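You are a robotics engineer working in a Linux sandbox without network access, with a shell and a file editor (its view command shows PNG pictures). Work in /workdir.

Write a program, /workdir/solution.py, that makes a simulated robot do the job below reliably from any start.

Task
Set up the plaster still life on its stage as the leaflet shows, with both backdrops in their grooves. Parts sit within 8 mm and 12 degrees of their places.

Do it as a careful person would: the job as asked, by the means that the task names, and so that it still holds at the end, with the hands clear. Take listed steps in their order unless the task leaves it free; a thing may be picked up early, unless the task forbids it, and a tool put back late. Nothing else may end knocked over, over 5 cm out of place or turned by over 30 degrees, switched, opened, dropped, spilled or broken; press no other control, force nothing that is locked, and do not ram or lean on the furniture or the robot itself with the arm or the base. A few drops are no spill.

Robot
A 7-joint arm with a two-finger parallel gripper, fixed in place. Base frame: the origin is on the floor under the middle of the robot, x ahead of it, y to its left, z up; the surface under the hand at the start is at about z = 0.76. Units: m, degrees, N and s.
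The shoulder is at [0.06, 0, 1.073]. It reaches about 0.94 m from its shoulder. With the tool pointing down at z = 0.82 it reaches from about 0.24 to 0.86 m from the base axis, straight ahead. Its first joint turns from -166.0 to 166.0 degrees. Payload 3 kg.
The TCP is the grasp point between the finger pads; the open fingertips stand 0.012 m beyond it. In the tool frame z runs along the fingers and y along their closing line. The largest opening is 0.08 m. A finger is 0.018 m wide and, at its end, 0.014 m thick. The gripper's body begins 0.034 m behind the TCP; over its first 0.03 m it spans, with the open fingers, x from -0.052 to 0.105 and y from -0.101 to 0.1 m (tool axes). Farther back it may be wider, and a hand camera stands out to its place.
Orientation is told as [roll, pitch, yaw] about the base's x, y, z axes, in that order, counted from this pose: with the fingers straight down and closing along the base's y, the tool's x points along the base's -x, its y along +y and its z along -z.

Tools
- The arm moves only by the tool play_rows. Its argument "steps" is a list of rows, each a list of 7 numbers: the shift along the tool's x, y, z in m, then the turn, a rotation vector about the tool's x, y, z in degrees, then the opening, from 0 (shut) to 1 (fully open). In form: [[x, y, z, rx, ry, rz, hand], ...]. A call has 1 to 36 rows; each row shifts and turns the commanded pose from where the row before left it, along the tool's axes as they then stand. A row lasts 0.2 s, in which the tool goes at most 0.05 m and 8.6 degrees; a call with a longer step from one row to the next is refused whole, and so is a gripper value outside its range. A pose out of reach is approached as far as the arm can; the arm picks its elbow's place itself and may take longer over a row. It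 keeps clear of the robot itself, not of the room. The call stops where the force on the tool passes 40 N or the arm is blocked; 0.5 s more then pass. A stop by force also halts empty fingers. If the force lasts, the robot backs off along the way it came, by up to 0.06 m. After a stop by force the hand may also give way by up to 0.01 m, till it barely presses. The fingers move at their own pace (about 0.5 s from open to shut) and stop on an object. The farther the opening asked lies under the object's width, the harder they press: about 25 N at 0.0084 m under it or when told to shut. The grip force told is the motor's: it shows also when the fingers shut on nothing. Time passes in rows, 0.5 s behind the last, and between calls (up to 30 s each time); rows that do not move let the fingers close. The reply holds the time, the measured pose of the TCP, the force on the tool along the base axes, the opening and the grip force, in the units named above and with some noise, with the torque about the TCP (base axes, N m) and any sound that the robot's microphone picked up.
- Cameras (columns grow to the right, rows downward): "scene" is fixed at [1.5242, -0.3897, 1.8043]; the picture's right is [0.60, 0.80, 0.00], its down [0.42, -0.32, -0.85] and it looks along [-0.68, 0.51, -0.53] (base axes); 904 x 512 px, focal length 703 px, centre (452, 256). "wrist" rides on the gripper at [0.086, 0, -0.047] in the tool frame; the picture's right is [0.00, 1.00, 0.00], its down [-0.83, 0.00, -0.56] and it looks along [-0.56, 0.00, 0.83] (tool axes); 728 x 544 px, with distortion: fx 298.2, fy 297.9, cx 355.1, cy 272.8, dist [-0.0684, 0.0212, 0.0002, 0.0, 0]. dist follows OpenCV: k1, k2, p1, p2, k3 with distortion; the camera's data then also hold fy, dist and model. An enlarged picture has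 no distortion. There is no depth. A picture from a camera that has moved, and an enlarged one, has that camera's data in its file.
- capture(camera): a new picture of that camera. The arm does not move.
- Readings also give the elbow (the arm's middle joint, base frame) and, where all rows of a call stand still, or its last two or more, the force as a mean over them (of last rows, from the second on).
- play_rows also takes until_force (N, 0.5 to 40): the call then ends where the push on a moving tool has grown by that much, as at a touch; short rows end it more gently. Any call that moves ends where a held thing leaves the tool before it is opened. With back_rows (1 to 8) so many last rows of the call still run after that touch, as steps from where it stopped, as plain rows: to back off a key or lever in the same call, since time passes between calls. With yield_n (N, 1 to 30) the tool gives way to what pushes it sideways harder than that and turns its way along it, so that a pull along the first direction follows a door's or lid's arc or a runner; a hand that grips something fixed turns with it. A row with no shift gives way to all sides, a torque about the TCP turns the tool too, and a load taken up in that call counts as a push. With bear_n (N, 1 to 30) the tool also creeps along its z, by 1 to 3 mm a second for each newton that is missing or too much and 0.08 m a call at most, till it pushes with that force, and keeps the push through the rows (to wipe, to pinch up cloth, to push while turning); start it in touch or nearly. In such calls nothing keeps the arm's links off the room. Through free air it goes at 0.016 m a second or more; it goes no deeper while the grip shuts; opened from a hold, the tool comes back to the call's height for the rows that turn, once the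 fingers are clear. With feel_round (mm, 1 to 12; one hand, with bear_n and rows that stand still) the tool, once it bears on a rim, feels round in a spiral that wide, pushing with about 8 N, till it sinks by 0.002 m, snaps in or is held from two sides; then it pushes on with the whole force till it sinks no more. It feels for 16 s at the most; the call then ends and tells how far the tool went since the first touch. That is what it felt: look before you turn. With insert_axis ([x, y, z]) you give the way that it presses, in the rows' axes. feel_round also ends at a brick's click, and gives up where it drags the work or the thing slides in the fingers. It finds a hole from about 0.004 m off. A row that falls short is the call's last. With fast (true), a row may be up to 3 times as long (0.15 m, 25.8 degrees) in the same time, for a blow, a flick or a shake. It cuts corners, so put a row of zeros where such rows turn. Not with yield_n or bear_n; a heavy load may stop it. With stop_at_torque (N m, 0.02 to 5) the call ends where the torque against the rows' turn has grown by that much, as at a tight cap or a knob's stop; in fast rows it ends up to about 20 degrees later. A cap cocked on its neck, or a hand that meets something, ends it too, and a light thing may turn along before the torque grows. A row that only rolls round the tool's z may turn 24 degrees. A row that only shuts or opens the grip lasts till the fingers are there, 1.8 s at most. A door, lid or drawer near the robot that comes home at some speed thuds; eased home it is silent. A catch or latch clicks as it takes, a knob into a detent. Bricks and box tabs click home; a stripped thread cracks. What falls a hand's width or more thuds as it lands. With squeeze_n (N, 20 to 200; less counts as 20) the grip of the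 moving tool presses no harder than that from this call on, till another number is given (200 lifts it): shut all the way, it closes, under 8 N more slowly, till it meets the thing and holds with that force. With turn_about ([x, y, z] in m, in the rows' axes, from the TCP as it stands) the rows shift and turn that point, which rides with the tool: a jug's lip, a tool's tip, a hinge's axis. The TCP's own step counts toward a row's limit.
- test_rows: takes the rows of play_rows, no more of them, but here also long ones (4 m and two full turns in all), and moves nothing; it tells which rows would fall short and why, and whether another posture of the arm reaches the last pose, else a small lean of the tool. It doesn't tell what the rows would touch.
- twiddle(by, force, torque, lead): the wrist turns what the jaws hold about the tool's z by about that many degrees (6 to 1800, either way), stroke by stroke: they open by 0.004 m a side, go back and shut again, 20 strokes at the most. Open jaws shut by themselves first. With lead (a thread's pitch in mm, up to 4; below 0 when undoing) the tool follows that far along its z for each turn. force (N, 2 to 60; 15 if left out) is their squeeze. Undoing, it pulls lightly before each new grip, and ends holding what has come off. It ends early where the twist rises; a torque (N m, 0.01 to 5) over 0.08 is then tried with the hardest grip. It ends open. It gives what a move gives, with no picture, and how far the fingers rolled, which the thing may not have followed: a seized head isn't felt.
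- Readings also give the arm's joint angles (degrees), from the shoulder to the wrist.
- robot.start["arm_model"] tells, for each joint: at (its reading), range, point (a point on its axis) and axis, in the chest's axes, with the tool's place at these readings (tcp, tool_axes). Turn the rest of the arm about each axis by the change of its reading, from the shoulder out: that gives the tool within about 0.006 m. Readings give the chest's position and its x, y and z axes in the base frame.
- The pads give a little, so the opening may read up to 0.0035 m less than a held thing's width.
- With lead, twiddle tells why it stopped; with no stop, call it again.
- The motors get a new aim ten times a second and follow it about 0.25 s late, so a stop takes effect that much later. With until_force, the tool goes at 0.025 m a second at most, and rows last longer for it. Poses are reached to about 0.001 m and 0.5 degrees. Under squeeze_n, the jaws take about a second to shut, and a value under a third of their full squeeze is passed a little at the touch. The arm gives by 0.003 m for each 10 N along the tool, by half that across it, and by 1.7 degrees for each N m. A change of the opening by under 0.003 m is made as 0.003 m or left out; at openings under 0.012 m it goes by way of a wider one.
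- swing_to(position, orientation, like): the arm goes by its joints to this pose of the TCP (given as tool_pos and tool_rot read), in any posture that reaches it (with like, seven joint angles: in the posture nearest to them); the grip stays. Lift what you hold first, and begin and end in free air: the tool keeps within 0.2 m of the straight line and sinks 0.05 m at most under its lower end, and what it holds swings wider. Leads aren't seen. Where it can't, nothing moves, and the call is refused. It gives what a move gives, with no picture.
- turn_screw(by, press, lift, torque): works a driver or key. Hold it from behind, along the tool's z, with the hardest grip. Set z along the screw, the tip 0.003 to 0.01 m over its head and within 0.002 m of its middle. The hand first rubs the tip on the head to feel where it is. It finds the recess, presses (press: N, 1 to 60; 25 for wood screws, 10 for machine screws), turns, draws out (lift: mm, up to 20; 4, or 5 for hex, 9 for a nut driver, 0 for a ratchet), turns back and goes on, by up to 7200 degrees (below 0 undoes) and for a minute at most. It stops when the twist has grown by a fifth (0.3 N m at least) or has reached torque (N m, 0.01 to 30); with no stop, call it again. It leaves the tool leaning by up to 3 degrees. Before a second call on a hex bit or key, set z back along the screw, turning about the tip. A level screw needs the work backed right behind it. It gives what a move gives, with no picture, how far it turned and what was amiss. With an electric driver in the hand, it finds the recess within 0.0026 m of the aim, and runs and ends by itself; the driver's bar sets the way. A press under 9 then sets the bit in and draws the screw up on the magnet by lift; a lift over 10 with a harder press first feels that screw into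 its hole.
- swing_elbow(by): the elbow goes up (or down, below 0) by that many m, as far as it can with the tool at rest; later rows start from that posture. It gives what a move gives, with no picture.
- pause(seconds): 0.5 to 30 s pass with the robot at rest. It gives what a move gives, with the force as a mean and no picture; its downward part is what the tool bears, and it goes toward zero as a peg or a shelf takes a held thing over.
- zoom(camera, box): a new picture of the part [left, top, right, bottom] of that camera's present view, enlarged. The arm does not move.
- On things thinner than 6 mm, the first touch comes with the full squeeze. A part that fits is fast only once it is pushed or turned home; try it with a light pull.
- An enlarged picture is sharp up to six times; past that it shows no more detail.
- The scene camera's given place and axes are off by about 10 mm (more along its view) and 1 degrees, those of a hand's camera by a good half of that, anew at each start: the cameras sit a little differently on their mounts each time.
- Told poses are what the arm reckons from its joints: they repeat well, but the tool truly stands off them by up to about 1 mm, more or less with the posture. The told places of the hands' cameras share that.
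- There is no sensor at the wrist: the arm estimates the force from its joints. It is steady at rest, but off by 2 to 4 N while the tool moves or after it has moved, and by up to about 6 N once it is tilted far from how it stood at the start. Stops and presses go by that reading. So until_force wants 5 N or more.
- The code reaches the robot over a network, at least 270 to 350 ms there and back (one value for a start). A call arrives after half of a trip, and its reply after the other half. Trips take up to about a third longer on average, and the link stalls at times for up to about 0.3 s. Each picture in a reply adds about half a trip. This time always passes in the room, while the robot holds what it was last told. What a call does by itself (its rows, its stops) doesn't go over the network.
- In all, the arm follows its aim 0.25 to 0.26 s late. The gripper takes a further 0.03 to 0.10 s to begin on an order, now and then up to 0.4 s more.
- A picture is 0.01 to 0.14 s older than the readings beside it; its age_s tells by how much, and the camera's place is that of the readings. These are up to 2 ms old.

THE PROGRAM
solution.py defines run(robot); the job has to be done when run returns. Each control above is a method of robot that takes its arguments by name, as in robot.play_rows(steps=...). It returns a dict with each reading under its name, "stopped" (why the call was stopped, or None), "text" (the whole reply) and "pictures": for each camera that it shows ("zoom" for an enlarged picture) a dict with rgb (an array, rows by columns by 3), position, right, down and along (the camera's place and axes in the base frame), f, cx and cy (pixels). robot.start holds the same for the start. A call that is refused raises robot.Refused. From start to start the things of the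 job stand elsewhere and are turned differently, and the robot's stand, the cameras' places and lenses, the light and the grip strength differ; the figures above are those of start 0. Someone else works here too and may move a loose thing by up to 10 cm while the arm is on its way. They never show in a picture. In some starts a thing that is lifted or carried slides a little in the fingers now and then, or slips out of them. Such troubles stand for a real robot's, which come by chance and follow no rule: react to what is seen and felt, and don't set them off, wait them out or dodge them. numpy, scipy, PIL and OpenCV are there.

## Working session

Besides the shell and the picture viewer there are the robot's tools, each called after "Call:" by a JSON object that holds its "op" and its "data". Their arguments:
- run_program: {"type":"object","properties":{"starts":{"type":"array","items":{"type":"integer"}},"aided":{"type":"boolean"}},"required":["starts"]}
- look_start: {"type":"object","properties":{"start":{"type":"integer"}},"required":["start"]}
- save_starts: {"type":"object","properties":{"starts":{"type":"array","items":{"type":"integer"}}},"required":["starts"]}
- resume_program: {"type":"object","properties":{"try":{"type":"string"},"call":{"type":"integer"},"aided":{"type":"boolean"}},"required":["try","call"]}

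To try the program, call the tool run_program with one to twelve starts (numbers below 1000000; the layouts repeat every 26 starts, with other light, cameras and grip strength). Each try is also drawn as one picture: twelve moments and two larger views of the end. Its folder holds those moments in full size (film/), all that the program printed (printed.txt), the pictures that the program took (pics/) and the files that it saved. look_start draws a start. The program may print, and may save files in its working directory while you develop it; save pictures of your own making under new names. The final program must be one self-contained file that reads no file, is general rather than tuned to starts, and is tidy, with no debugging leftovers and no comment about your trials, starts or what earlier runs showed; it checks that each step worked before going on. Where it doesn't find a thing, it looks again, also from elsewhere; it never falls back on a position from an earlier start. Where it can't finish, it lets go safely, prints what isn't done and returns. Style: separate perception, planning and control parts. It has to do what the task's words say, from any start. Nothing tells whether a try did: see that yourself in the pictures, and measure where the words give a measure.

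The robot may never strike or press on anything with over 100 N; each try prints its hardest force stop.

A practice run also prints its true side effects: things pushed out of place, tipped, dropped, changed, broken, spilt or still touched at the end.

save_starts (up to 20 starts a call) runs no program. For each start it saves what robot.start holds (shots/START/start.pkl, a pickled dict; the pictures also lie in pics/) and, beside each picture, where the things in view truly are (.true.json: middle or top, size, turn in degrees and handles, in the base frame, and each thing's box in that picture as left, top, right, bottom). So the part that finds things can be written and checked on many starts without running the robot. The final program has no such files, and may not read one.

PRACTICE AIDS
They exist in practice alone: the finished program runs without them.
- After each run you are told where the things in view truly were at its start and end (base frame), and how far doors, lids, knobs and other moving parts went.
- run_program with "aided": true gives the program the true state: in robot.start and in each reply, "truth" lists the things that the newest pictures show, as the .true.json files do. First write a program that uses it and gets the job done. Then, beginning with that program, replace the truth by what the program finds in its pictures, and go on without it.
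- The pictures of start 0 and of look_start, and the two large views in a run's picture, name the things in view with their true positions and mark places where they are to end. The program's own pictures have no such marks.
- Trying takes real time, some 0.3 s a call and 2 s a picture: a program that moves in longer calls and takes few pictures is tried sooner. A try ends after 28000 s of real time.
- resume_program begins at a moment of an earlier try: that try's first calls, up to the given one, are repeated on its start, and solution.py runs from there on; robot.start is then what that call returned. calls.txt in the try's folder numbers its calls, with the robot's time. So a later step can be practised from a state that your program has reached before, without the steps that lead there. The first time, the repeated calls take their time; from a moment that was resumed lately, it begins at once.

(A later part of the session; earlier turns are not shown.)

```bash
cd /workdir; cat src/55_planner.py
```

```text
# ======================================================================================
# Planning: stances, transfers and pushes
# ======================================================================================

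FINGER_ROOM = 0.007
RELEASE_ROOM = 0.004
LEAST_GAP = 0.0025
LEAST_SPARE = 6.0
STEEPEST_TILT = 68.0
HOVER = 0.06
EASY_COST, FAIR_COST, ANY_COST = 5.0, 9.0, 1000.0
CUBE_RUN_UPS = np.array([0.066, 0.08, 0.094])

# A backdrop is tipped so far, dipped so deep into its groove, and slid on till so far past its end.
TIP_ANGLE, BITE, OVERRUN = 6.0, 0.006, 0.0035

Places = namedtuple("Places", "poses costs")
Stance = namedtuple("Stance", "cost tool joints place")
Transfer = namedtuple("Transfer", "cost grasp pick target")
Pry = namedtuple("Pry", "cost tool joints opening end lift grasp target")
Push = namedtuple("Push", "cost tool joints opening end")


def only(T):
    return Places(T[None], np.zeros(1))


def way_out(T):
    """Upward, but between the open fingers."""
    y = T[..., :3, 1]
    return unit(UP - y[..., 2:] * y)


def tilt_of(T):
    return angle_between(T[..., :3, 2], -UP)


def travel(q, q_now):
    """The cost of the joints' way from where they are, if that is given."""
    return 0.0 if q_now is None else np.abs(q - q_now).sum(1) / 150


def misplacement(name, T, goal):
    """How far (m) and how much turned (degrees) a thing is from a goal, or from one that looks the same."""
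    goals = goal @ SYMMETRIES[name]
    distance, angle = pose_gap(T, goals)
    if name in ("tube", "cone"):
        angle = angle_between(T[:3, 2], goals[:, :3, 2])
    return distance[0], 0.0 if name == "ball" else angle.min()


def fingertips_at(rotations, opening, point, inward, floor, top=np.inf):
    """Tool poses whose fingertips, no lower than the floor, touch at a point an upright face that ends at the top."""
    tips = apply(pose(rotations), boxy_shape(hand_blocks(opening)[[0, FINGER_BLOCKS // 2]]).points)
    rise = floor - tips[..., 2].min(1, keepdims=True)
    depth = np.where(tips[..., 2] + rise < top, tips @ inward, -1.0)
    leading = (depth > depth.max(1, keepdims=True) - 0.001)[..., None]
    position = point - (tips * leading).sum(1) / leading.sum(1)
    return pose(rotations, np.hstack([position[:, :2], rise]))


class Planner:
    """Chooses what the arm can reach without touching anything that it shouldn't."""

    def __init__(self, kinematics, scene):
        self.kinematics, self.scene = kinematics, scene

    def supposing(self, without=()):
        """A planner for a copy of the scene, which may be changed to try things out."""
        scene = deepcopy(self.scene)
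        scene.poses = {name: T for name, T in scene.poses.items() if name not in without}
        return Planner(self.kinematics, scene)

    def surroundings(self, *without):
        return self.scene.world(without), self.scene.clutter()

    # ---------------------------------------------------------------- stances

    def rate(self, T, opening, surroundings, name, at):
        """The cost (infinite if impossible) of lowering the hand to each pose, at a thing; and the joint angles."""
        world, clutter = surroundings
        cost, q = np.full(len(T), np.inf), np.zeros((len(T), 7))
        hand = hand_shape(opening)
        k = np.flatnonzero(tilt_of(T) < STEEPEST_TILT)
        k = k[hand.clearance(T[k], world) > LEAST_GAP]
        to_thing = inverse(np.broadcast_to(at, T.shape)[k])
        way = [shifted(T[k], height * way_out(T[k])) for height in np.linspace(0, HOVER, 4)]
        own = np.min([hand.clearance(to_thing @ poses, SHAPES[name]) for poses in way], 0)
        gap = np.min([hand.clearance(poses, world) for poses in way], 0)
        k, own, gap = (values[(own > 0.0015) & (gap > LEAST_GAP)] for values in (k, own, gap))
        if not len(k):
            return cost, q
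        q[k], spare = self.kinematics.solve(T[k])
        spare = np.minimum(spare, self.kinematics.solve(shifted(T[k], HOVER * UP), q[k])[1])
        gap = np.minimum(gap, arm_clearance(self.kinematics, q[k], world))
        cost[k] = (8 * ramp(gap, 0.014, 0.0) ** 2 + 6 * ramp(spare, 35, 0) ** 2 + (tilt_of(T[k]) / 40) ** 2
                   + 3 * ramp(own, RELEASE_ROOM, 0.0) + 8 * ramp(hand.clearance(T[k], clutter), 0.012, -0.005))
        cost[k[(gap < LEAST_GAP) | (spare < LEAST_SPARE)]] = np.inf
        return cost, q

    def stance(self, name, places, grasp, room, surroundings, bound=ANY_COST, q_now=None):
        """The best pose of the tool that has this grasp on a thing at one of the places; None if none is under the bound."""
        tools = (places.poses[:, None] @ SYMMETRIES[name] @ grasp.tool).reshape(-1, 4, 4)
        at, extra = (np.repeat(values, len(SYMMETRIES[name]), 0) for values in places)
        least = np.where(tilt_of(tools) < STEEPEST_TILT, extra + (tilt_of(tools) / 40) ** 2, np.inf)
        best, best_rank, order = None, np.inf, np.argsort(least)
        for first in range(0, len(order), 150):
            k = order[first:first + 150]
            k = k[least[k] < min(bound, best_rank)]
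            if not len(k):
                break
            cost, q = self.rate(tools[k], grasp.span + 2 * room, surroundings, name, at[k])
            cost += extra[k]
            rank = np.where(cost < bound, cost + travel(q, q_now), np.inf)
            i = np.argmin(rank)
            if rank[i] < best_rank:
                best, best_rank = Stance(cost[i], tools[k[i]], q[i], at[k[i]]), rank[i]
        return best

    def can_hold(self, name, places, room, bound):
        """Whether there is a grasp on a thing at one of the places that costs less than the bound."""
        around = self.surroundings(name)
        return any(self.stance(name, places, grasp, room, around, bound) for grasp in GRASPS[name])

    # ---------------------------------------------------------------- places

    def room_at(self, name, T):
        """The gap to the other things with this one just above each of the poses."""
        others = self.scene.world((name, *BASES))
        return SHAPES[name].clearance(shifted(T, 0.02 * UP), others)

    def targets(self, name):
        """Where to set a thing down on the stage. The cube stops short: it is pushed from there."""
        goal = self.scene.goal(name)
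        if name in RESTS_ON and RESTS_ON[name] in self.scene.poses:
            off = (self.scene.poses[RESTS_ON[name]] - self.scene.goal(RESTS_ON[name]))[:3, 3] * [1, 1, 0]
            goal = shifted(goal, off if name == "ball" else 0.6 * off)
        places = only(goal)
        if name == "cube":
            starts = goal @ pose(None, -CUBE_RUN_UPS[:, None] * EY)
            places = Places(starts, 30 * (CUBE_RUN_UPS - CUBE_RUN_UPS[0]) + [self.cube_push(T, goal).cost for T in starts])
        taken = np.minimum(self.room_at(name, places.poses), self.room_at(name, goal[None])) < 0.002
        return Places(places.poses, np.where(taken, np.inf, places.costs))

    def free_spots(self, name):
        """A few roomy points on the cast board, or failing that on the table near it, and their costs."""
        board = self.scene.poses["board"]
        local = grid(np.linspace(-0.12, 0.12, 9), np.linspace(-0.055, 0.045, 5), [0])
        on_board = apply(board, local[np.linalg.norm(local - BOARD_POCKET, axis=1) > 0.045])
        cells = TABLE_CELLS[self.scene.bare & (np.linalg.norm(TABLE_CELLS - board[:3, 3], axis=1) < 0.3)]
        cells = cells[(self.scene.table_margin(cells) > 0.06) & (self.scene.solids([name])[1:].distance(cells) > 0.05)]
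        spots = np.vstack([on_board, cells])
        room = self.scene.screens([name]).distance(spots + 0.03 * UP)
        costs = (3 * ramp(room, 0.12, 0.04) + 3.0 * (spots[:, 2] < BOARD_TOP - 0.005)
                 + 3 * ramp(STAGE.moved(self.scene.poses["stage"]).distance(spots), 0.14, 0.05))
        chosen = []
        for k in np.argsort(costs + np.linalg.norm(spots - board[:3, 3], axis=1)):
            if room[k] > 0.045 and len(chosen) < 4 and all(np.linalg.norm(spots[k] - spots[j]) > 0.07 for j in chosen):
                chosen.append(k)
        return spots[chosen], costs[chosen]

    def laid_out(self, name, attitudes, attitude_costs):
        """The places of a part in each of the attitudes at each of the free spots."""
        spots, costs = self.free_spots(name)
        heights = -(VERTICES[name] @ attitudes[:, 2].T).min(0)
        poses = pose(attitudes[None], spots[:, None] + heights[:, None] * UP)
        return Places(poses.reshape(-1, 4, 4), np.add.outer(costs, attitude_costs).ravel())

    def rests(self, name):
        """Where a thing can stand for the time being."""
        board = self.scene.poses["board"]
        if name in BACKDROPS:
            slot = self.scene.slots(name)[1][None]
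            return Places(slot, np.where(self.room_at(name, slot) > 0.002, 0.0, np.inf))
        attitudes = board[:3, :3] @ turn(UP, {"cube": [0, 30, 60], "prism": [0, 30]}.get(name, [0]))
        costs = np.zeros(len(attitudes))
        for share in (0.4, 0.7, 1.0) if name in SAFE_LEAN else ():
            attitudes = np.concatenate([attitudes, leaning(share * SAFE_LEAN[name], 12)])
            costs = np.append(costs, [0.5 + 3 * share ** 2] * 12)
        places = self.laid_out(name, attitudes, costs)
        pocket = pose(None, apply(board, BOARD_POCKET + 0.019 * UP))[None]
        if name == "ball" and self.room_at(name, pocket)[0] > 0.015:
            return Places(np.concatenate([pocket, places.poses]), np.append(0.0, places.costs + 4))
        return places

    def lying_rests(self, name):
        """Where a part can lie, best across the arm's reach, to be stood up from there."""
        headings = np.arange(0, 360, 45)
        outward = self.kinematics.outward(self.scene.poses["board"][:3, 3])
        return self.laid_out(name, turn(UP, headings) @ LYING[name], 3 * np.abs(turn(UP, headings)[:, :, 0] @ outward))

    # ---------------------------------------------------------------- transfers

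    def transfer(self, name, targets, q_now=None):
        """The best way to take a thing to one of the targets, or None."""
        source, around = self.scene.poses[name], self.surroundings(name)
        if self.room_at(name, source[None])[0] < -0.005 or not np.isfinite(targets.costs).any():
            return None
        best, bound = None, ANY_COST
        for grasp in GRASPS[name]:
            left = bound - grasp.cost
            pick = self.stance(name, only(source), grasp, FINGER_ROOM, around, left - targets.costs.min(), q_now)
            place = pick and self.stance(name, targets, grasp, RELEASE_ROOM, around, left - pick.cost)
            if place:
                bound = grasp.cost + pick.cost + place.cost
                best = Transfer(bound, grasp, pick, place.place)
        return best

    def pry(self, name, targets, q_now=None):
        """The best way to get a finger under a fallen backdrop, raise it and take it to one of the targets; or None."""
        around, hooked = self.surroundings(name), []
        for T, opening in product(self.scene.poses[name] @ SYMMETRIES[name], {hook.opening for hook in HOOKS[name]}):
            hooks = [hook for hook in HOOKS[name] if hook.opening == opening and hook.side * T[2, 1] > 0]
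            if hooks:
                costs, q = self.rate(T @ [hook.start for hook in hooks], opening, around, name, T)
                costs += [hook.cost for hook in hooks] + travel(q, q_now)
                hooked += [(cost, T, hook, joints) for cost, hook, joints in zip(costs, hooks, q) if cost < ANY_COST]
        best, bound = None, ANY_COST
        for cost, T, hook, q in sorted(hooked, key=lambda each: each[0])[:150]:
            if cost > bound:
                break
            end = T @ hook.tool
            if hand_shape(hook.opening).clearance(between(T @ hook.start, end, 0.005, 5), around[0]).min() < 0.001:
                continue
            lift_cost, lift = min((self.raising(name, T, hook, q, pull) for pull in (0.0, 0.04, 0.08)), key=lambda way: way[0])
            place = self.stance(name, targets, hook.grasp, RELEASE_ROOM, around, bound - cost - lift_cost)
            if place:
                bound = cost + lift_cost + place.cost
                best = Pry(bound, T @ hook.start, q, hook.opening, end, lift, hook.grasp, place.place)
        return best

    def raising(self, name, T, hook, q, pull):
        """The cost, and the tool's way, of raising a hooked backdrop on its far side, which is drawn in by the pull."""
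        share = np.linspace(0, 1, 7)[1:, None]
        tool, corners = T @ hook.tool, CORNERS * BACKDROPS[name].half
        held = pose(Rotation.from_rotvec(share * rotation_vector(hook.tool[:3, :3] @ hook.grasp.tool[:3, :3].T)).as_matrix())
        plates = T @ pose(None, hook.grasp.tool[:3, 3]) @ held @ pose(None, -hook.grasp.tool[:3, 3])
        plates = shifted(plates, share * (tool - T @ hook.grasp.tool)[:3, 3])
        moves = apply(plates, corners) - apply(T, corners)
        ways = -moves[:, np.argmin(apply(plates[-1], corners)[:, 2])] - pull * share * unit(tool[:3, 2] * [1, 1, 0])
        ways[:, 2] = -moves[..., 2].min(1) + 0.01 * share[:, 0]
        ways = np.vstack([ways, ways[-1] + 0.03 * UP])
        lift, plates = shifted(tool, ways), shifted(plates[[*range(len(share)), -1]], ways)
        world = self.scene.world([name])
        if (hand_shape(hook.grasp.span).clearance(lift, world).min() < LEAST_GAP
                or self.kinematics.solve(lift, q)[1].min() < LEAST_SPARE):
            return np.inf, lift
        gaps = SHAPES[name].clearance(plates, self.scene.world((name, *BASES, *PARTS)))
        return 20 * pull + 400 * max(-0.001 - gaps.min(), 0), lift

    def is_lying(self, name):
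        return name in LYING and misplacement(name, self.scene.poses[name], np.eye(4))[1] > 40

    def way_aside(self, name, q_now=None):
        """The best transfer of a thing to a rest, upright if it can be; or None."""
        if name in BACKDROPS:
            return self.transfer(name, self.rests(name), q_now) or self.pry(name, self.rests(name), q_now)
        return (self.transfer(name, self.rests(name), q_now)
                or (self.transfer(name, self.lying_rests(name), q_now) if self.is_lying(name) else None))

    def way_to_stage(self, name, q_now=None):
        """The best transfer of a thing to the stage, or to a rest where it can be gripped anew for that; or None."""
        targets = self.targets(name)
        direct = self.transfer(name, targets, q_now)
        if name in BACKDROPS:
            return direct or self.pry(name, targets, q_now)
        if direct and (direct.cost < FAIR_COST or not self.is_lying(name)):
            return direct
        if not direct and not self.can_hold(name, targets, RELEASE_ROOM, ANY_COST):
            return None
        return (self.transfer(name, self.rests(name), q_now) or direct) if direct else self.way_aside(name, q_now)

    def hindrance(self, name, way):
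        """A thing that has to be put aside so that the way, a method of the planner, finds a transfer; or None."""
        poses = self.scene.poses
        ends = np.array([poses[name][:3, 3], self.scene.goal(name)[:3, 3]])
        gaps = {other: SHAPES[other].blocks.moved(poses[other]).distance(ends).min()
                for other in PLACES if other != name and other in poses}
        near = [other for other in gaps if gaps[other] < 0.16]
        near.sort(key=lambda other: (self.scene.is_over("stage", poses[other]), other in BACKDROPS, gaps[other]))
        for count, other in enumerate(near, 1):
            if way(self.supposing(without=near[:count]), name):
                return other
        return None

    def stranded_by(self, name, names):
        """One of the named parts that the hand can take now, but hardly once this thing is in its place; or None."""
        then = self.supposing()
        then.scene.poses[name] = self.scene.goal(name)
        for other in names:
            if other in PARTS and other != name and self.scene.knows(other):
                source = only(self.scene.poses[other])
                if (pose_gap(source.poses[0], then.scene.poses[name])[0] < 0.22
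                        and not then.can_hold(other, source, FINGER_ROOM, FAIR_COST)
                        and self.can_hold(other, source, FINGER_ROOM, FAIR_COST)):
                    return other
        return None

    def lead_in(self, slot, tool, q, run_up):
        """For the held backdrop, seated with the tool at this pose: the best end to lead with, as a direction
        along the groove, and the tool's pose with the backdrop tipped up on that end's corner."""
        name, held, grasp = self.scene.held
        body, things = hand_shape(grasp.span) + SHAPES[name].moved(held), self.scene.world(BASES)
        half_width, _, half_height = BACKDROPS[name].half
        choices = []
        for along in (slot[:3, 0], -slot[:3, 0]):
            corner = slot[:3, 3] + half_width * along - half_height * UP
            tipped = turned_about(tool, corner, turn(np.cross(UP, along), TIP_ANGLE))
            ends = shifted(tipped, np.outer([-run_up, OVERRUN], along) + 0.02 * UP)
            gap, spare = body.clearance(ends, things).min(), self.kinematics.solve(ends, q)[1].min()
            lever = (corner - tool[:3, 3]) @ along
            choices.append((4 * ramp(gap, 0.008, -0.008) + ramp(spare, 20, -20) + lever / 0.05, along, tipped))
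        return min(choices, key=lambda choice: choice[0])[1:]

    # ---------------------------------------------------------------- pushes

    def push(self, name, T, touches, way, opening, standoff, q_now=None):
        """The best of the touching poses from which to push a thing at T along the way."""
        around = self.surroundings(name)
        starts, ends = shifted(touches, -standoff * unit(way)), shifted(touches, way)
        cost, q = self.rate(starts, opening, around, name, T)
        cost += self.rate(ends, opening, around, name, shifted(T, way + standoff * unit(way)))[0]
        k = np.argmin(cost + travel(q, q_now))
        return Push(cost[k] / 2, starts[k], q[k], opening, ends[k])

    def cube_push(self, T, goal, q_now=None):
        """Pushing the cube to the goal by its front, with the flat back of an open finger."""
        normal = goal[:3, 1]
        way = (goal[:3, 3] - T[:3, 3]) * [1, 1, 0]
        tilts = goal[:3, :3] @ turn(EY, np.arange(-40, 41, 10))
        rotations = np.concatenate([tilts @ DOWN, tilts @ DOWN @ turn(UP, 180)])
        touches = fingertips_at(rotations, FULL_OPENING, T[:3, 3] - 0.024 * normal, normal, STAGE_TOP + 0.034)
        return self.push("cube", T, touches, way, FULL_OPENING, 0.007, q_now)

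    def can_set(self, names, bound):
        """Whether the arm can set these things on the stage, one after the other, each for less than the bound."""
        trial = self.supposing()
        for name in names:
            if not trial.can_hold(name, trial.targets(name), RELEASE_ROOM, bound):
                return False
            trial.scene.poses[name] = trial.scene.goal(name)
        return True

    def stage_wish(self, names, allowance):
        """The shift toward the robot that the stage needs for these things to be set on it; None if it needs none.

        Within the allowance it is shifted for ease, beyond it only as far as it must be."""
        stage = self.scene.poses["stage"]
        inward = -self.kinematics.outward(stage[:3, 3])
        trial = self.supposing(without=["board", *names])
        trial.scene.bare[:] = True
        for nearer in np.append(0, np.arange(0.022, 0.15, 0.011)):
            trial.scene.move_base("stage", shifted(stage, nearer * inward))
            if trial.can_set(names, EASY_COST if nearer + 0.011 <= allowance else ANY_COST):
                return nearer * inward if nearer else None
        return None

    def stage_push(self, wish):
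        """A push on the stage's side, through its middle, that shifts it as near to the wish as can be."""
        stage = self.scene.poses["stage"]
        inward = -self.kinematics.outward(stage[:3, 3])
        world, clutter = self.surroundings("stage", *self.scene.riders("stage"))
        others = Shape(world.blocks[1:], np.vstack([world.points, clutter.points]))
        least_gap = min(0.004, SHAPES["stage"].clearance(stage[None], others)[0] - 0.001)
        leans = turn(np.cross(UP, inward), np.arange(0, 61, 15))
        rotations = np.concatenate([lean @ turn(UP, np.arange(0, 360, 20)) @ DOWN for lean in leans])
        best = Push(np.inf, None, None, 0.0, None)
        for side, slant in grid(np.arange(4) * 90, [-22, -11, 0, 11, 22]):
            normal, direction = (stage[:3, :3] @ turn(UP, side + angle) @ EX for angle in (0, slant))
            if direction @ inward < 0.3:
                continue
            lengths = np.linspace(1, 0.3, 5) * min(0.05, np.linalg.norm(wish), 0.9 * (wish @ inward) / (direction @ inward))
            ends = shifted(stage, lengths[:, None] * direction)
            fine = ((SHAPES["stage"].clearance(ends, others) > least_gap)
                    & (self.scene.table_margin(ends[:, :3, 3]) > 0.07))
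            if fine.any():
                way = lengths[fine][0] * direction
                point = stage[:3, 3] - direction * STAGE.halves[0, int(side) // 90 % 2] / (direction @ normal)
                touches = fingertips_at(rotations, 0.0, point + 0.003 * direction, normal, TABLE + 0.006, STAGE_TOP - 0.002)
                push = self.push("stage", stage, touches, way, 0.0, 0.014)
                cost = push.cost + 200 * (np.linalg.norm(wish - way) - way @ inward)
                best = push._replace(cost=cost) if cost < best.cost else best
        return best
```

```bash
cd /workdir; cat src/80_job.py
```

```text
# ======================================================================================
# Control: handling the things
# ======================================================================================

CARRY_HOVER = 0.045
BESIDE_GROOVE = 0.008
MOST_SLIDE = 0.005
LOOSE_OPENING = 0.01

# How far to the side of a groove, and how far short of its end, a backdrop's corner is aimed at each try.
GROOVE_TRIES = ((0.0, 0.006), (0.002, 0.014), (-0.002, 0.026), (0.004, 0.038), (-0.004, 0.038))

# How far a corner is pressed on, and drawn to either side, to find a groove that it has missed.
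SWEEPS = ((0.0015, 0.004), (0.0025, 0.0065))


class Hands:
    """Takes things, carries them, sets them down and pushes them."""

    def __init__(self, mover, planner, lookout):
        self.arm, self.mover, self.planner, self.lookout, self.scene = mover.arm, mover, planner, lookout, mover.scene

    def check_base(self, T):
        """Makes sure of the stage or the cast board if the pose is on it; tells whether it was where it had been."""
        return all(self.lookout.confirm(base) for base in BASES if self.scene.is_over(base, T))

    def take(self, name, plan):
        """Goes above a thing, checks that it is still there, grips it, checks the grip and lifts it."""
        grasp, grip = plan.grasp, inverse(plan.pick.place) @ plan.pick.tool
        self.arm.set_opening(grasp.span + 2 * FINGER_ROOM)
        self.mover.go(plan.pick, HOVER)
        if not (self.lookout.confirm(name) if name in PARTS else self.check_base(plan.pick.place)):
            raise Setback(f"the {name} is not where it was")
        alike = self.scene.poses[name] @ SYMMETRIES[name]
        tool = alike[np.argmin(pose_gap(alike, plan.pick.place)[1])] @ grip
        self.mover.slide(shifted(tool, 0.045 * way_out(tool)))
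        self.mover.slide(tool)
        self.arm.settle(tool)
        off = inverse(self.arm.tool) @ tool
        self.arm.set_opening(0.0)
        trace("grip", name, self.arm.opening, grasp.width, self.arm.force)
        if abs(self.arm.opening - grasp.width) > 0.006 or self.arm.opening < 0.002:
            self.scene.doubted.add(name)
            raise Setback(f"the fingers did not close on the {name} as expected")
        self.scene.held = Held(name, pose(None, off[:3, 3] * [1, 0, 1]) @ inverse(grasp.tool), grasp)
        del self.scene.poses[name]
        self.arm.move([shifted(self.arm.tool, 0.016 * UP), shifted(self.arm.tool, CARRY_HOVER * UP)], [0.004, SLOW])

    def holds(self):
        return self.scene.held is not None and self.arm.opening > max(0.002, 0.4 * self.scene.held.grasp.width)

    def check_hold(self):
        if not self.holds():
            raise Setback(f"the {self.scene.held.name} slipped out of the fingers")

    def release(self, T):
        """Lets go of the held thing, which should be at this pose."""
        name, _, grasp = self.scene.held
        self.scene.held = None
        self.scene.put(name, T)
        self.arm.set_opening(max(self.arm.opening, grasp.span) + 2 * RELEASE_ROOM)
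        self.mover.rise(HOVER)

    def anchored(self, T):
        """A function that gives this pose anew when the stage or the cast board under it has been measured anew."""
        for base in BASES:
            if self.scene.is_over(base, T):
                local = inverse(self.scene.poses[base]) @ T
                return lambda: self.scene.poses[base] @ local
        return lambda: T

    def carry_to(self, target):
        """Brings the held thing above its target, checking that on the way; gives the tool's pose at the target."""
        name, held, grasp = self.scene.held
        grasp = grasp._replace(tool=inverse(held))
        for _ in range(3):
            around = self.planner.surroundings()
            stance = self.planner.stance(name, only(target()), grasp, RELEASE_ROOM, around, q_now=self.arm.joints)
            if stance is None:
                raise Setback(f"the {name} can't be set down as it is held")
            trace("carry", stance.cost, tilt_of(stance.tool), stance.joints[3])
            grip = inverse(stance.place) @ stance.tool
            for stop_above in (True, False):
                self.mover.go(stance._replace(tool=target() @ grip), CARRY_HOVER, stop_above)
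                self.check_hold()
                arrived = pose_gap(target() @ grip, self.arm.tool)[0] < CARRY_HOVER + 0.005
                if not self.check_base(target()):
                    break
                if arrived:
                    return target() @ grip
        raise Setback(f"the place for the {name} could not be made sure of")

    def set_down(self, target):
        """Lowers the held part till it stands on something, and lets go."""
        name = self.scene.held.name
        tool = self.carry_to(target)
        self.mover.slide(shifted(tool, 0.035 * UP), 0.004)
        self.arm.settle(shifted(tool, 0.035 * UP))
        touched = self.arm.lower(tool[2, 3], 0.009)
        trace("set down", (self.arm.tool - tool)[:3, 3] * 1000, self.arm.force, touched)
        self.check_hold()
        if not touched:
            self.scene.doubted.update({RESTS_ON.get(name)} & set(self.scene.poses))
            raise Setback(f"there was nothing to set the {name} on")
        self.release(target())

    def insert(self, slot):
        """Sets the held backdrop into a groove, and lets go.

        One corner goes in first and is slid to the groove's end; then the other one is swung down."""
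        name = self.scene.held.name
        for aside, run_up in GROOVE_TRIES:
            seated = shifted(self.carry_to(slot), aside * slot()[:3, 1])
            along, tipped = self.planner.lead_in(slot(), seated, self.arm.joints, run_up)
            short = shifted(tipped, -run_up * along)
            top = self.touch_beside(slot(), short)
            if top is not None and top > GROOVE_DEPTH + MOST_SLIDE:
                self.regrip(slot(), seated, top)
                top = self.touch_beside(slot(), short)
            if top is not None and self.dip(shifted(short, top * UP), slot()[:3, 1]):
                over = OVERRUN * along + (top - BITE) * UP
                self.arm.move([shifted(tipped, over), shifted(seated, over)], 0.003)
                floor = shifted(seated, OVERRUN / 2 * along + (top - GROOVE_DEPTH) * UP)
                self.arm.follow([floor, shifted(floor, -0.003 * UP)], CREEP, until_force=TOUCH_FORCE)
                trace("down", (inverse(slot()) @ self.arm.tool - inverse(slot()) @ floor)[:3, 3] * 1000, self.arm.force)
                self.check_hold()
                return self.release(slot())
            self.arm.move([shifted(self.arm.tool, (seated[2, 3] + CARRY_HOVER - self.arm.tool[2, 3]) * UP)], SLOW)
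        raise Setback(f"the {name} did not go into its groove")

    def touch_beside(self, slot, tool, height=CARRY_HOVER):
        """Touches down next to a groove, from this height; gives how far above the pose the tool then is, or None."""
        base = self.scene.poses["stage" if self.scene.is_over("stage", slot) else "board"]
        inward = slot[:3, 1] * np.sign((base - slot)[:3, 3] @ slot[:3, 1])
        self.mover.slide(shifted(tool, BESIDE_GROOVE * inward + height * UP), 0.004)
        touched = self.arm.lower(tool[2, 3] + GROOVE_DEPTH, 0.015)
        self.check_hold()
        trace("beside", (self.arm.tool - tool)[2, 3] * 1000, touched)
        return (self.arm.tool - tool)[2, 3] if touched else None

    def regrip(self, slot, seated, top):
        """Squares up a backdrop that has slid down: lets it stand between the loosened fingers, and grips it anew."""
        top = self.touch_beside(slot, seated, top + 0.02)
        if top is not None:
            self.arm.loosen(LOOSE_OPENING, shifted(self.arm.tool, (GROOVE_DEPTH - top) * UP))
            self.arm.set_opening(0.0)
            trace("regrip", (self.arm.tool - seated)[2, 3] * 1000, self.arm.opening, self.arm.force)
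            self.check_hold()

    def dip(self, mouth, across):
        """Given the tool's pose with a corner at a groove's mouth: tells whether that could be lowered into it."""
        above, inside = shifted(mouth, 0.003 * UP), shifted(mouth, -BITE * UP)
        self.arm.move([shifted(self.arm.tool, 0.003 * UP), above], 0.004)
        self.arm.settle(above, 0.0004)
        for sweep in (*SWEEPS, None):
            self.arm.follow([inside], CREEP, until_force=TOUCH_FORCE)
            trace("dip", (self.arm.tool - mouth)[:3, 3] @ across * 1000, (self.arm.tool - mouth)[2, 3] * 1000, self.arm.force)
            self.check_hold()
            if self.arm.tool[2, 3] < inside[2, 3] + 0.002:
                return True
            if sweep:
                press, width = sweep
                self.arm.follow([shifted(mouth, side * width * across - press * UP) for side in (0, 1, -1, 0)], CREEP)
        return False

    def put(self, T):
        """Puts the held thing at this pose."""
        (self.insert if self.scene.held.name in BACKDROPS else self.set_down)(self.anchored(T))

    def shove(self, push, force):
        """Lowers the fingertips beside a thing, pushes it, and draws back and up."""
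        self.mover.slide(push.tool)
        self.arm.follow([push.end], 0.003, until_force=force)
        back = shifted(self.arm.tool, 0.006 * unit((push.tool - push.end)[:3, 3]))
        self.arm.move([back, shifted(back, HOVER * UP)], SLOW)

    def let_go(self):
        """After a setback: puts aside what the hand still holds, opens it and draws it up."""
        if self.holds():
            try:
                self.put_back()
            except Setback as setback:
                print(f"Setback: {setback}.")
        if self.scene.held:
            name, held, _ = self.scene.held
            if self.holds():
                self.arm.lower(TABLE + 0.06, 0.05)
            T = self.arm.tool @ held
            self.release(pose(turn(UP, yaw_of(T)), np.append(T[:2, 3], BOARD_TOP + HALF_HEIGHT[name])))
            self.scene.doubted.add(name)
        else:
            if self.arm.hand == 0 and self.arm.opening > 0.002:
                self.arm.set_opening(self.arm.opening + 2 * FINGER_ROOM)
            if self.arm.tool[2, 3] < VIEWING_FLOOR + 0.03:
                self.mover.rise(HOVER)

    def put_back(self):
        name, held, grasp = self.scene.held
        self.mover.rise(0.03)
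        rests = self.planner.rests(name)
        stance = self.planner.stance(name, rests, grasp._replace(tool=inverse(held)), RELEASE_ROOM, self.planner.surroundings())
        if stance is None and name in LYING:
            rests = self.planner.lying_rests(name)
            stance = self.planner.stance(name, rests, grasp._replace(tool=inverse(held)), RELEASE_ROOM, self.planner.surroundings())
        if stance is None:
            raise Setback(f"there is no place to put the {name} aside")
        self.put(stance.place)


# ======================================================================================
# The job
# ======================================================================================

PLACE_DISTANCE, PLACE_ANGLE = 0.006, 9.0
STAGE_ALLOWANCE = 0.045
MOST_STEPS, MOST_SETBACKS = 50, 14


class Job:
    """Sets up the still life, step by step as the leaflet shows."""

    def __init__(self, robot):
        kinematics = Kinematics(robot.start)
        self.scene, self.arm = Scene(), Arm(robot)
        self.planner = Planner(kinematics, self.scene)
        self.mover = Mover(self.arm, Navigator(kinematics, self.scene))
        self.lookout = Lookout(Eyes(robot, self.arm), self.mover)
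        self.hands = Hands(self.mover, self.planner, self.lookout)
        self.stage_judged_at, self.stage_pushed_by = None, np.zeros(3)

    def in_place(self, name):
        """Whether a thing was in its place when it was last seen."""
        if name not in self.scene.poses or "stage" not in self.scene.poses:
            return False
        distance, angle = misplacement(name, self.scene.poses[name], self.scene.goal(name))
        if name in BACKDROPS:
            return distance < 0.004 and angle < 1.0
        return distance < PLACE_DISTANCE and angle < PLACE_ANGLE

    def to_do(self):
        return [name for name in PLACES if not self.in_place(name) or name in self.scene.doubted]

    def run(self):
        """Works till all is seen to be in place, or till it has no more tries."""
        self.lookout.survey()
        setbacks, trouble_at = 0, None
        for _ in range(MOST_STEPS):
            try:
                if trouble_at is not None:
                    self.lookout.look_back(trouble_at)
                    trouble_at = None
                if self.to_do():
                    self.step(self.to_do()[0])
                if not self.to_do():
                    self.lookout.inspect()
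                if not self.to_do():
                    return
            except Setback as setback:
                print(f"Setback: {setback}.")
                setbacks, trouble_at = setbacks + 1, self.arm.tool[:3, 3]
                self.hands.let_go()
                if setbacks > MOST_SETBACKS:
                    return

    def step(self, name):
        """One move toward a thing's being in its place."""
        trace("STEP", name)
        for other in PLACES:
            may_be_covered = other in PARTS and any(self.scene.slot_of(plate) is None for plate in BACKDROPS)
            if not self.scene.knows(other) and not may_be_covered:
                self.lookout.examine(other)
        self.bring_stage_near()
        if self.in_place(name):
            return
        stranded = self.planner.stranded_by(name, self.to_do())
        if stranded:
            return self.move(stranded, Planner.way_aside)
        if name != "cube" or not self.cube_is_pushable():
            self.move(name, Planner.way_to_stage)
        if name == "cube" and self.cube_is_pushable():
            self.push_cube()

    def move(self, name, way, depth=0):
        """Moves a thing by a way of the planner's, or first what hinders that; and checks where it ends."""
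        self.arm.set_opening(FULL_OPENING)
        self.lookout.examine(name)
        plan = way(self.planner, name, self.arm.joints)
        if plan is None:
            hindrance = self.planner.hindrance(name, way) if depth < 2 else None
            trace("hindrance", name, hindrance)
            if hindrance is None:
                raise Setback(f"there is no way to move the {name}")
            return self.move(hindrance, Planner.way_aside, depth + 1)
        trace("plan", name, self.scene.is_over("stage", plan.target), plan.cost, plan.grasp.tool[:3, 3] * 1000,
              tilt_of(plan.pick.tool), plan.pick.joints[3], angle_between(plan.target[:3, 2], UP))
        target = self.hands.anchored(plan.target)
        self.hands.take(name, plan)
        self.hands.put(target())
        self.arm.set_opening(FULL_OPENING)
        self.lookout.examine(name)
        trace("placed", name, misplacement(name, self.scene.poses[name], target()))

    def bring_stage_near(self):
        """Pushes the stage toward the robot if the steps to come would be out of easy reach."""
        start = self.scene.poses["stage"]
        if self.stage_judged_at is not None and pose_gap(start, self.stage_judged_at)[0] < 0.008:
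            return
        wish = self.planner.stage_wish(self.to_do(), STAGE_ALLOWANCE - np.linalg.norm(self.stage_pushed_by))
        trace("wish", wish)
        for _ in range(0 if wish is None else 6):
            before = self.scene.poses["stage"]
            rest = wish - (before - start)[:3, 3]
            push = self.planner.stage_push(rest) if rest @ unit(wish) > 0.006 else None
            if push is None or push.tool is None:
                break
            trace("stage push", push.cost, (push.end - push.tool)[:3, 3] * 1000, tilt_of(push.tool), push.joints[3])
            self.arm.set_opening(push.opening)
            self.mover.go(push, HOVER)
            if not self.hands.check_base(before):
                return self.bring_stage_near()
            self.hands.shove(push, 25.0)
            self.lookout.search_base("stage")
            self.stage_pushed_by += (self.scene.poses["stage"] - before)[:3, 3]
            if pose_gap(self.scene.poses["stage"], before)[0] < 0.002:
                break
        self.stage_judged_at = self.scene.poses["stage"]

    def cube_is_pushable(self):
        """Whether the cube stands on the stage, in line before its square."""
        goal, cube = self.scene.goal("cube"), self.scene.poses["cube"]
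        side, short, height = apply(inverse(goal), cube[:3, 3])
        return (-0.11 < short < -0.002 and abs(side) < 0.005 - 0.3 * short and abs(height) < 0.006
                and misplacement("cube", cube, goal)[1] < 25 and self.planner.room_at("cube", np.array([cube, goal])).min() > 0)

    def push_cube(self):
        """Slides the cube into the corner between the backdrops, where the hand has no room to hold it."""
        self.arm.set_opening(FULL_OPENING)
        for _ in range(4):
            goal, cube = self.scene.goal("cube"), self.scene.poses["cube"]
            if pose_gap(cube, goal)[0] > 0.03:
                goal = shifted(goal, -0.018 * goal[:3, 1])
            push = self.planner.cube_push(cube, goal, self.arm.joints)
            if not np.isfinite(push.cost):
                raise Setback("the cube can't be pushed to its place")
            self.mover.go(push, HOVER)
            if not (self.hands.check_base(goal) and self.lookout.confirm("cube")):
                raise Setback("the cube is not where it was")
            self.hands.shove(push, GUARD_FORCE)
            self.scene.put("cube", goal)
            self.lookout.examine("cube")
            trace("pushed", (inverse(self.scene.goal("cube")) @ self.scene.poses["cube"])[:3, 3] * 1000)
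            if not self.cube_is_pushable():
                return


def run(robot):
    job = Job(robot)
    try:
        job.run()
    except (Setback, Impasse) as reason:
        print(f"Gave up: {reason}.")
        with suppress(Setback, Impasse):
            job.hands.let_go()
    print("Not done: " + ", ".join(job.to_do()) + "." if job.to_do() else "The still life is set up.")
```

```bash
cd /workdir; cat src/57_routes.py src/60_arm.py
```

```text
# ======================================================================================
# Planning: viewpoints and routes
# ======================================================================================

CRUISE_FLOOR = TABLE + 0.1
VIEWING_FLOOR = TABLE + 0.15
CRUISE_GAP = 0.018
SAG = 0.025

Sights = namedtuple("Sights", "directions costs")
Load = namedtuple("Load", "body held")


class Navigator:
    """Finds places to look from, and free ways for the hand with what it holds."""

    def __init__(self, kinematics, scene):
        self.kinematics, self.scene = kinematics, scene

    def load(self, opening):
        hand, held = hand_shape(opening), self.scene.held
        thing = SHAPES[held.name].moved(held.pose) if held else None
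        return Load(hand + thing if held else hand, thing)

    def sights_about(self, target, out, side):
        """A line of sight that leans outward and sideways from straight down; or, if need be, more outward."""
        outward, more = self.kinematics.outward(target), np.array([0.0, 0.3, 0.7])
        wanted = unit(out * outward + side * np.cross(UP, outward) - UP)
        return Sights(unit(wanted + more[:, None] * outward), 600 * more)

    def open_sights(self, points, distance, screens, earlier, normal=None):
        """Lines of sight that show the points, best unlike the earlier ones and not along a face with this normal."""
        target = points.mean(0)
        directions = unit(np.vstack([ring(0.25, -1, 6), ring(0.5, -1, 12), ring(0.85, -1, 12)]))
        costs = np.array([1500 * screens.crossed(target - distance * d, points).mean() for d in directions])
        costs += 100 * ramp(directions[:, 2], -0.85, -0.75) + 100 * ramp(directions @ self.kinematics.outward(target), 0.1, -0.5)
        for age, direction in enumerate(earlier[::-1]):
            costs += 900 / (1 + age) * ramp(angle_between(directions, direction), 48, 10) ** 2
        if normal is not None:
            costs += 900 * ramp(np.abs(directions @ normal), 0.55, 0.1)
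        return Sights(directions, costs)

    def viewpoints(self, camera, target, sights, distance, q_now, load, roll=None):
        """Stances, unlike each other and the best first, whose camera looks at the target along one of the sights."""
        k, farther, pitch, spin = grid(np.argsort(sights.costs)[:14], [0, 0.06, 0.14], [0, -14], np.arange(0, 360, 15)).T
        sight = sights.directions[k.astype(int)]
        axes = turn(sight, spin) @ axes_from_z(sight, [0.6, 0.8, 0]) @ turn(EX, pitch)
        T = pose(axes, target - (distance + farther)[:, None] * sight) @ inverse(camera.mount)
        cost = sights.costs[k.astype(int)] + 1500 * farther - pitch
        fine = (tilt_of(T) < STEEPEST_TILT) & (apply(T, load.body.blocks.corners())[..., 2].min(1) > VIEWING_FLOOR)
        if not fine.any():
            return
        T, cost = T[fine], cost[fine]
        q, spare = self.kinematics.solve(T)
        cost += np.abs(q - q_now) @ [1, 1, 1, 1, 1, 1, 0.5] + (0 if roll is None else 3 * np.abs(q[:, 6] - roll))
        order, world = np.argsort(cost), self.scene.world()
        order = order[spare[order] > 12]
        given = []
        for k in np.array_split(order, len(order) // 60 + 1):
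            clear = (load.body.clearance(T[k], world) > 0.025) & (arm_clearance(self.kinematics, q[k], world) > 0.02)
            for i in k[clear]:
                if all(np.abs(q[i] - other).max() > 30 for other in given):
                    given.append(q[i])
                    yield Stance(cost[i], T[i], q[i], None)

    def route(self, start, q_start, goal, q_goal, load):
        """The legs (up, across, down) of a free way between two poses, or None.

        It leaves room for a held thing to sag in the fingers."""
        world = self.scene.world()

        def gaps(path):
            gap = load.body.clearance(path, world)
            return np.minimum(gap, load.held.clearance(shifted(path, -SAG * UP), world)) if load.held else gap

        share = np.linspace(0, 1, 40)[:, None]
        joints = q_start + share * (q_goal - q_start)
        rotations = self.kinematics.forward(joints)[0][:, :3, :3]
        choices = grid(np.arange(0, 0.26, 0.02), [0, 0.04, 0.1, -0.04], [0, 0.3, 0.7], [0, 1, 2])
        choices = choices[np.argsort(np.abs(choices) @ [1, 0.7, 0.08, 0.01])]
        if pose_gap(start, goal)[1] < 20 and np.linalg.norm(goal[:2, 3] - start[:2, 3]) < 0.03:
            rotations = Slerp([0, 1], Rotation.from_matrix([start[:3, :3], goal[:3, :3]]))(share[:, 0]).as_matrix()
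            choices = np.vstack([[-1, 0, 0, 0], choices])
        direct = pose(rotations, (1 - share) * start[:3, 3] + share * goal[:3, 3])
        direct[0], direct[-1] = start, goal
        outward = self.kinematics.outward(direct[:, :3, 3])
        lowest = apply(direct, load.body.points)[..., 2].min(1, keepdims=True)
        profiles = (1.0, ramp(share, 1.0, 0.6), ramp(share, 0.0, 0.4))
        end_gaps = gaps(direct[[0, -1]]) - 0.003
        end_spare = min(0.0, self.kinematics.solve(direct[[0, -1]], joints[[0, -1]])[1].min() - 3)
        for extra, bow, pull, profile in choices:
            lift = np.maximum(CRUISE_FLOOR + extra - lowest, 0) * profiles[int(profile)]
            across = shifted(direct, lift * UP - outward * (bow * np.sin(np.pi * share) + pull * lift))
            legs = [between(start, across[0], 0.01, 5), across, between(across[-1], goal, 0.01, 5)]
            path = np.concatenate(legs)
            from_ends = np.linalg.norm((path[:, None, :3, 3] - direct[[0, -1], :3, 3]) * [1, 1, 0], axis=2)
            least = np.minimum((end_gaps + 0.25 * from_ends).min(1), CRUISE_GAP)
            if any(np.any(gaps(path[::stride]) < least[::stride]) for stride in (9, 1)):
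                continue
            guess = np.concatenate([[q_start] * len(legs[0]), joints, [q_goal] * len(legs[2])])
            q, spare = self.kinematics.solve(path, guess)
            if spare.min() >= end_spare and arm_clearance(self.kinematics, q, world).min() > 0:
                return legs
        return None


# ======================================================================================
# Control: the arm
# ======================================================================================

ROWS_PER_CALL = 36
BRISK, STEADY, SLOW, CREEP = 0.036, 0.02, 0.008, 0.0012
DEGREES_PER_METRE = 220.0
GUARD_FORCE, TOUCH_FORCE = 11.0, 6.0


class Setback(Exception):
    """A step did not go as planned."""


class NoView(Setback):
    """The camera can't be brought to see a place."""


class Impasse(Exception):
    """The job can't be finished."""


def tool_pose(reply):
    return pose(Rotation.from_euler("xyz", reply["tool_rot"], degrees=True).as_matrix() @ DOWN, reply["tool_pos"])


def paced(start, path, step):
    """Poses along the path, one for each row, that speed up to the step and slow down again."""
    path = np.concatenate([start[None], np.reshape(path, (-1, 4, 4))])
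    distance, angle = pose_gap(path[:-1], path[1:])
    along = np.concatenate([[0], np.cumsum(np.maximum(distance, angle / DEGREES_PER_METRE) + 1e-9)])
    n = int(np.ceil(along[-1] / step)) + 2 * (along[-1] > SLOW)
    speeds = np.minimum(np.minimum(np.arange(1, n + 1), np.arange(n, 0, -1)), 2)
    marks = np.minimum(np.cumsum(speeds) / speeds.sum() * along[-1], along[-1])
    return pose(Slerp(along, Rotation.from_matrix(path[:, :3, :3]))(marks).as_matrix(),
                np.stack([np.interp(marks, along, p) for p in path[:, :3, 3].T], 1))


class Arm:
    """Moves the tool through poses in the base frame, and keeps the latest readings."""

    def __init__(self, robot):
        self.robot = robot
        self.hand = 1.0
        self._note(robot.start)

    def _note(self, reply):
        self.reply = reply
        self.tool, self.joints = tool_pose(reply), unmirrored(np.array(reply["joint angles"], float))
        self.opening, self.force = reply["finger_gap"], np.array(reply["ft_force"], float)

    def play(self, poses, **options):
        """One row for each pose; gives the reason if the arm was stopped on the way."""
        steps = inverse(np.concatenate([self.tool[None], poses[:-1]])) @ poses
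        turns = Rotation.from_matrix(steps[:, :3, :3]).as_rotvec(degrees=True)
        rows = np.column_stack([steps[:, :3, 3], turns, np.full(len(steps), self.hand)]).tolist()
        for first in range(0, len(rows), ROWS_PER_CALL):
            try:
                self._note(self.robot.play_rows(steps=rows[first:first + ROWS_PER_CALL], **options))
            except self.robot.Refused as refusal:
                return str(refusal)
            if self.reply["stopped"]:
                return self.reply["stopped"]
        return None

    def follow(self, legs, step, **options):
        """Goes along the legs of a way, with one step or one for each leg; gives the reason if it was stopped."""
        poses = [self.tool[None]]
        for leg, leg_step in zip(legs, np.resize(step, len(legs))):
            poses.append(paced(poses[-1][-1], leg, leg_step))
        return self.play(np.concatenate(poses[1:]), **options)

    def move(self, legs, step, **options):
        """Goes along a way that should be free."""
        stopped = self.follow(legs, step, **options)
        if stopped:
            raise Setback(f"the arm was stopped: {stopped}")

    def settle(self, T, distance=0.0006, angle=0.15):
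        """Goes the last bit to a pose, till the readings agree with it."""
        for _ in range(2):
            if np.all(np.array(pose_gap(self.tool, T)) < [distance, angle]):
                return
            self.play(np.concatenate([paced(self.tool, T, SLOW), [T, T]]))

    def set_opening(self, opening):
        hand = float(np.clip(opening / FULL_OPENING, 0, 1))
        if hand != self.hand:
            self.hand = hand
            self.play(np.array([self.tool] * 3))

    def loosen(self, opening, T):
        """Opens the fingers while going to a pose close by."""
        self.hand = opening / FULL_OPENING
        self.play(np.concatenate([self.tool[None], paced(self.tool, T, 0.004), [T, T]]), until_force=2 * GUARD_FORCE)

    def lower(self, level, beyond):
        """Goes straight down, slowly near the level, till something is touched or it is that far below the level.

        Tells whether something was touched."""
        for _ in range(2):
            here = self.tool[2, 3]
            legs = [shifted(self.tool, (min(z, here) - here) * UP) for z in (level + 0.008, level - beyond)]
            touched = self.follow(legs, [2 * CREEP, CREEP], until_force=TOUCH_FORCE)
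            if not touched or self.tool[2, 3] < level + 0.004:
                break
        return bool(touched)


class Eyes:
    """Takes pictures with the hand camera."""

    def __init__(self, robot, arm):
        self.robot, self.arm = robot, arm
        self.camera = Camera(robot.start["pictures"]["wrist"], arm.tool)

    def wide(self):
        picture = self.robot.capture(camera="wrist")["pictures"]["wrist"]
        return View(picture, self.camera, self.arm.tool, self.arm.opening)

    def close(self, points, border=0.01):
        """An enlarged picture that takes in the points, as far as they are in view."""
        camera = self.camera
        local = apply(inverse(self.arm.tool @ camera.mount @ camera.error), points)
        depth = np.maximum(local[:, 2:], 0.01)
        pixels, margin = camera.centre + camera.f * local[:, :2] / depth, camera.f * border / depth
        low = np.clip((pixels - margin).min(0), 0, camera.size)
        high = np.clip((pixels + margin).max(0), 0, camera.size)
        size = camera.size * np.clip(((high - low) / camera.size).max(), 1 / 5, 0.99)
        corner = np.clip((low + high - size) / 2, 0, camera.size - size)
        box = [int(value) for value in (*corner, *(corner + size))]
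        picture = self.robot.zoom(camera="wrist", box=box)["pictures"]["zoom"]
        return View(picture, camera, self.arm.tool, self.arm.opening)


class Mover:
    """Takes the hand, and what it holds, along free routes."""

    def __init__(self, arm, navigator):
        self.arm, self.navigator, self.scene = arm, navigator, navigator.scene

    def _try_to_go(self, goal, q_near, stop_above=False):
        q_goal = self.navigator.kinematics.solve(goal, q_near)[0][0]
        legs = self.navigator.route(self.arm.tool, self.arm.joints, goal, q_goal, self.navigator.load(self.arm.opening))
        if legs is not None:
            self.arm.move(legs[:2] if stop_above else legs, [STEADY, STEADY if self.scene.held else BRISK, STEADY])
        return legs is not None

    def go(self, stance, height, stop_above=False):
        """Goes to a height above a stance, or only to where the way down to it begins."""
        if not self._try_to_go(shifted(stance.tool, height * way_out(stance.tool)), stance.joints, stop_above):
            raise Setback("there is no free route")

    def face(self, camera, target, sights, distance, roll=None):
        """Brings the camera to look at the target; tells whether that could be done."""
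        load = self.navigator.load(self.arm.opening)
        stances = self.navigator.viewpoints(camera, target, sights, distance, self.arm.joints, load, roll)
        return any(self._try_to_go(stance.tool, stance.joints) for stance in islice(stances, 3))

    def slide(self, T, step=SLOW):
        """Goes straight to a pose near the things, and gives up if it meets anything."""
        self.arm.move([between(self.arm.tool, T, 0.01, 5)], step, until_force=GUARD_FORCE)

    def rise(self, height):
        self.arm.follow([shifted(self.arm.tool, height * way_out(self.arm.tool))], SLOW)
```

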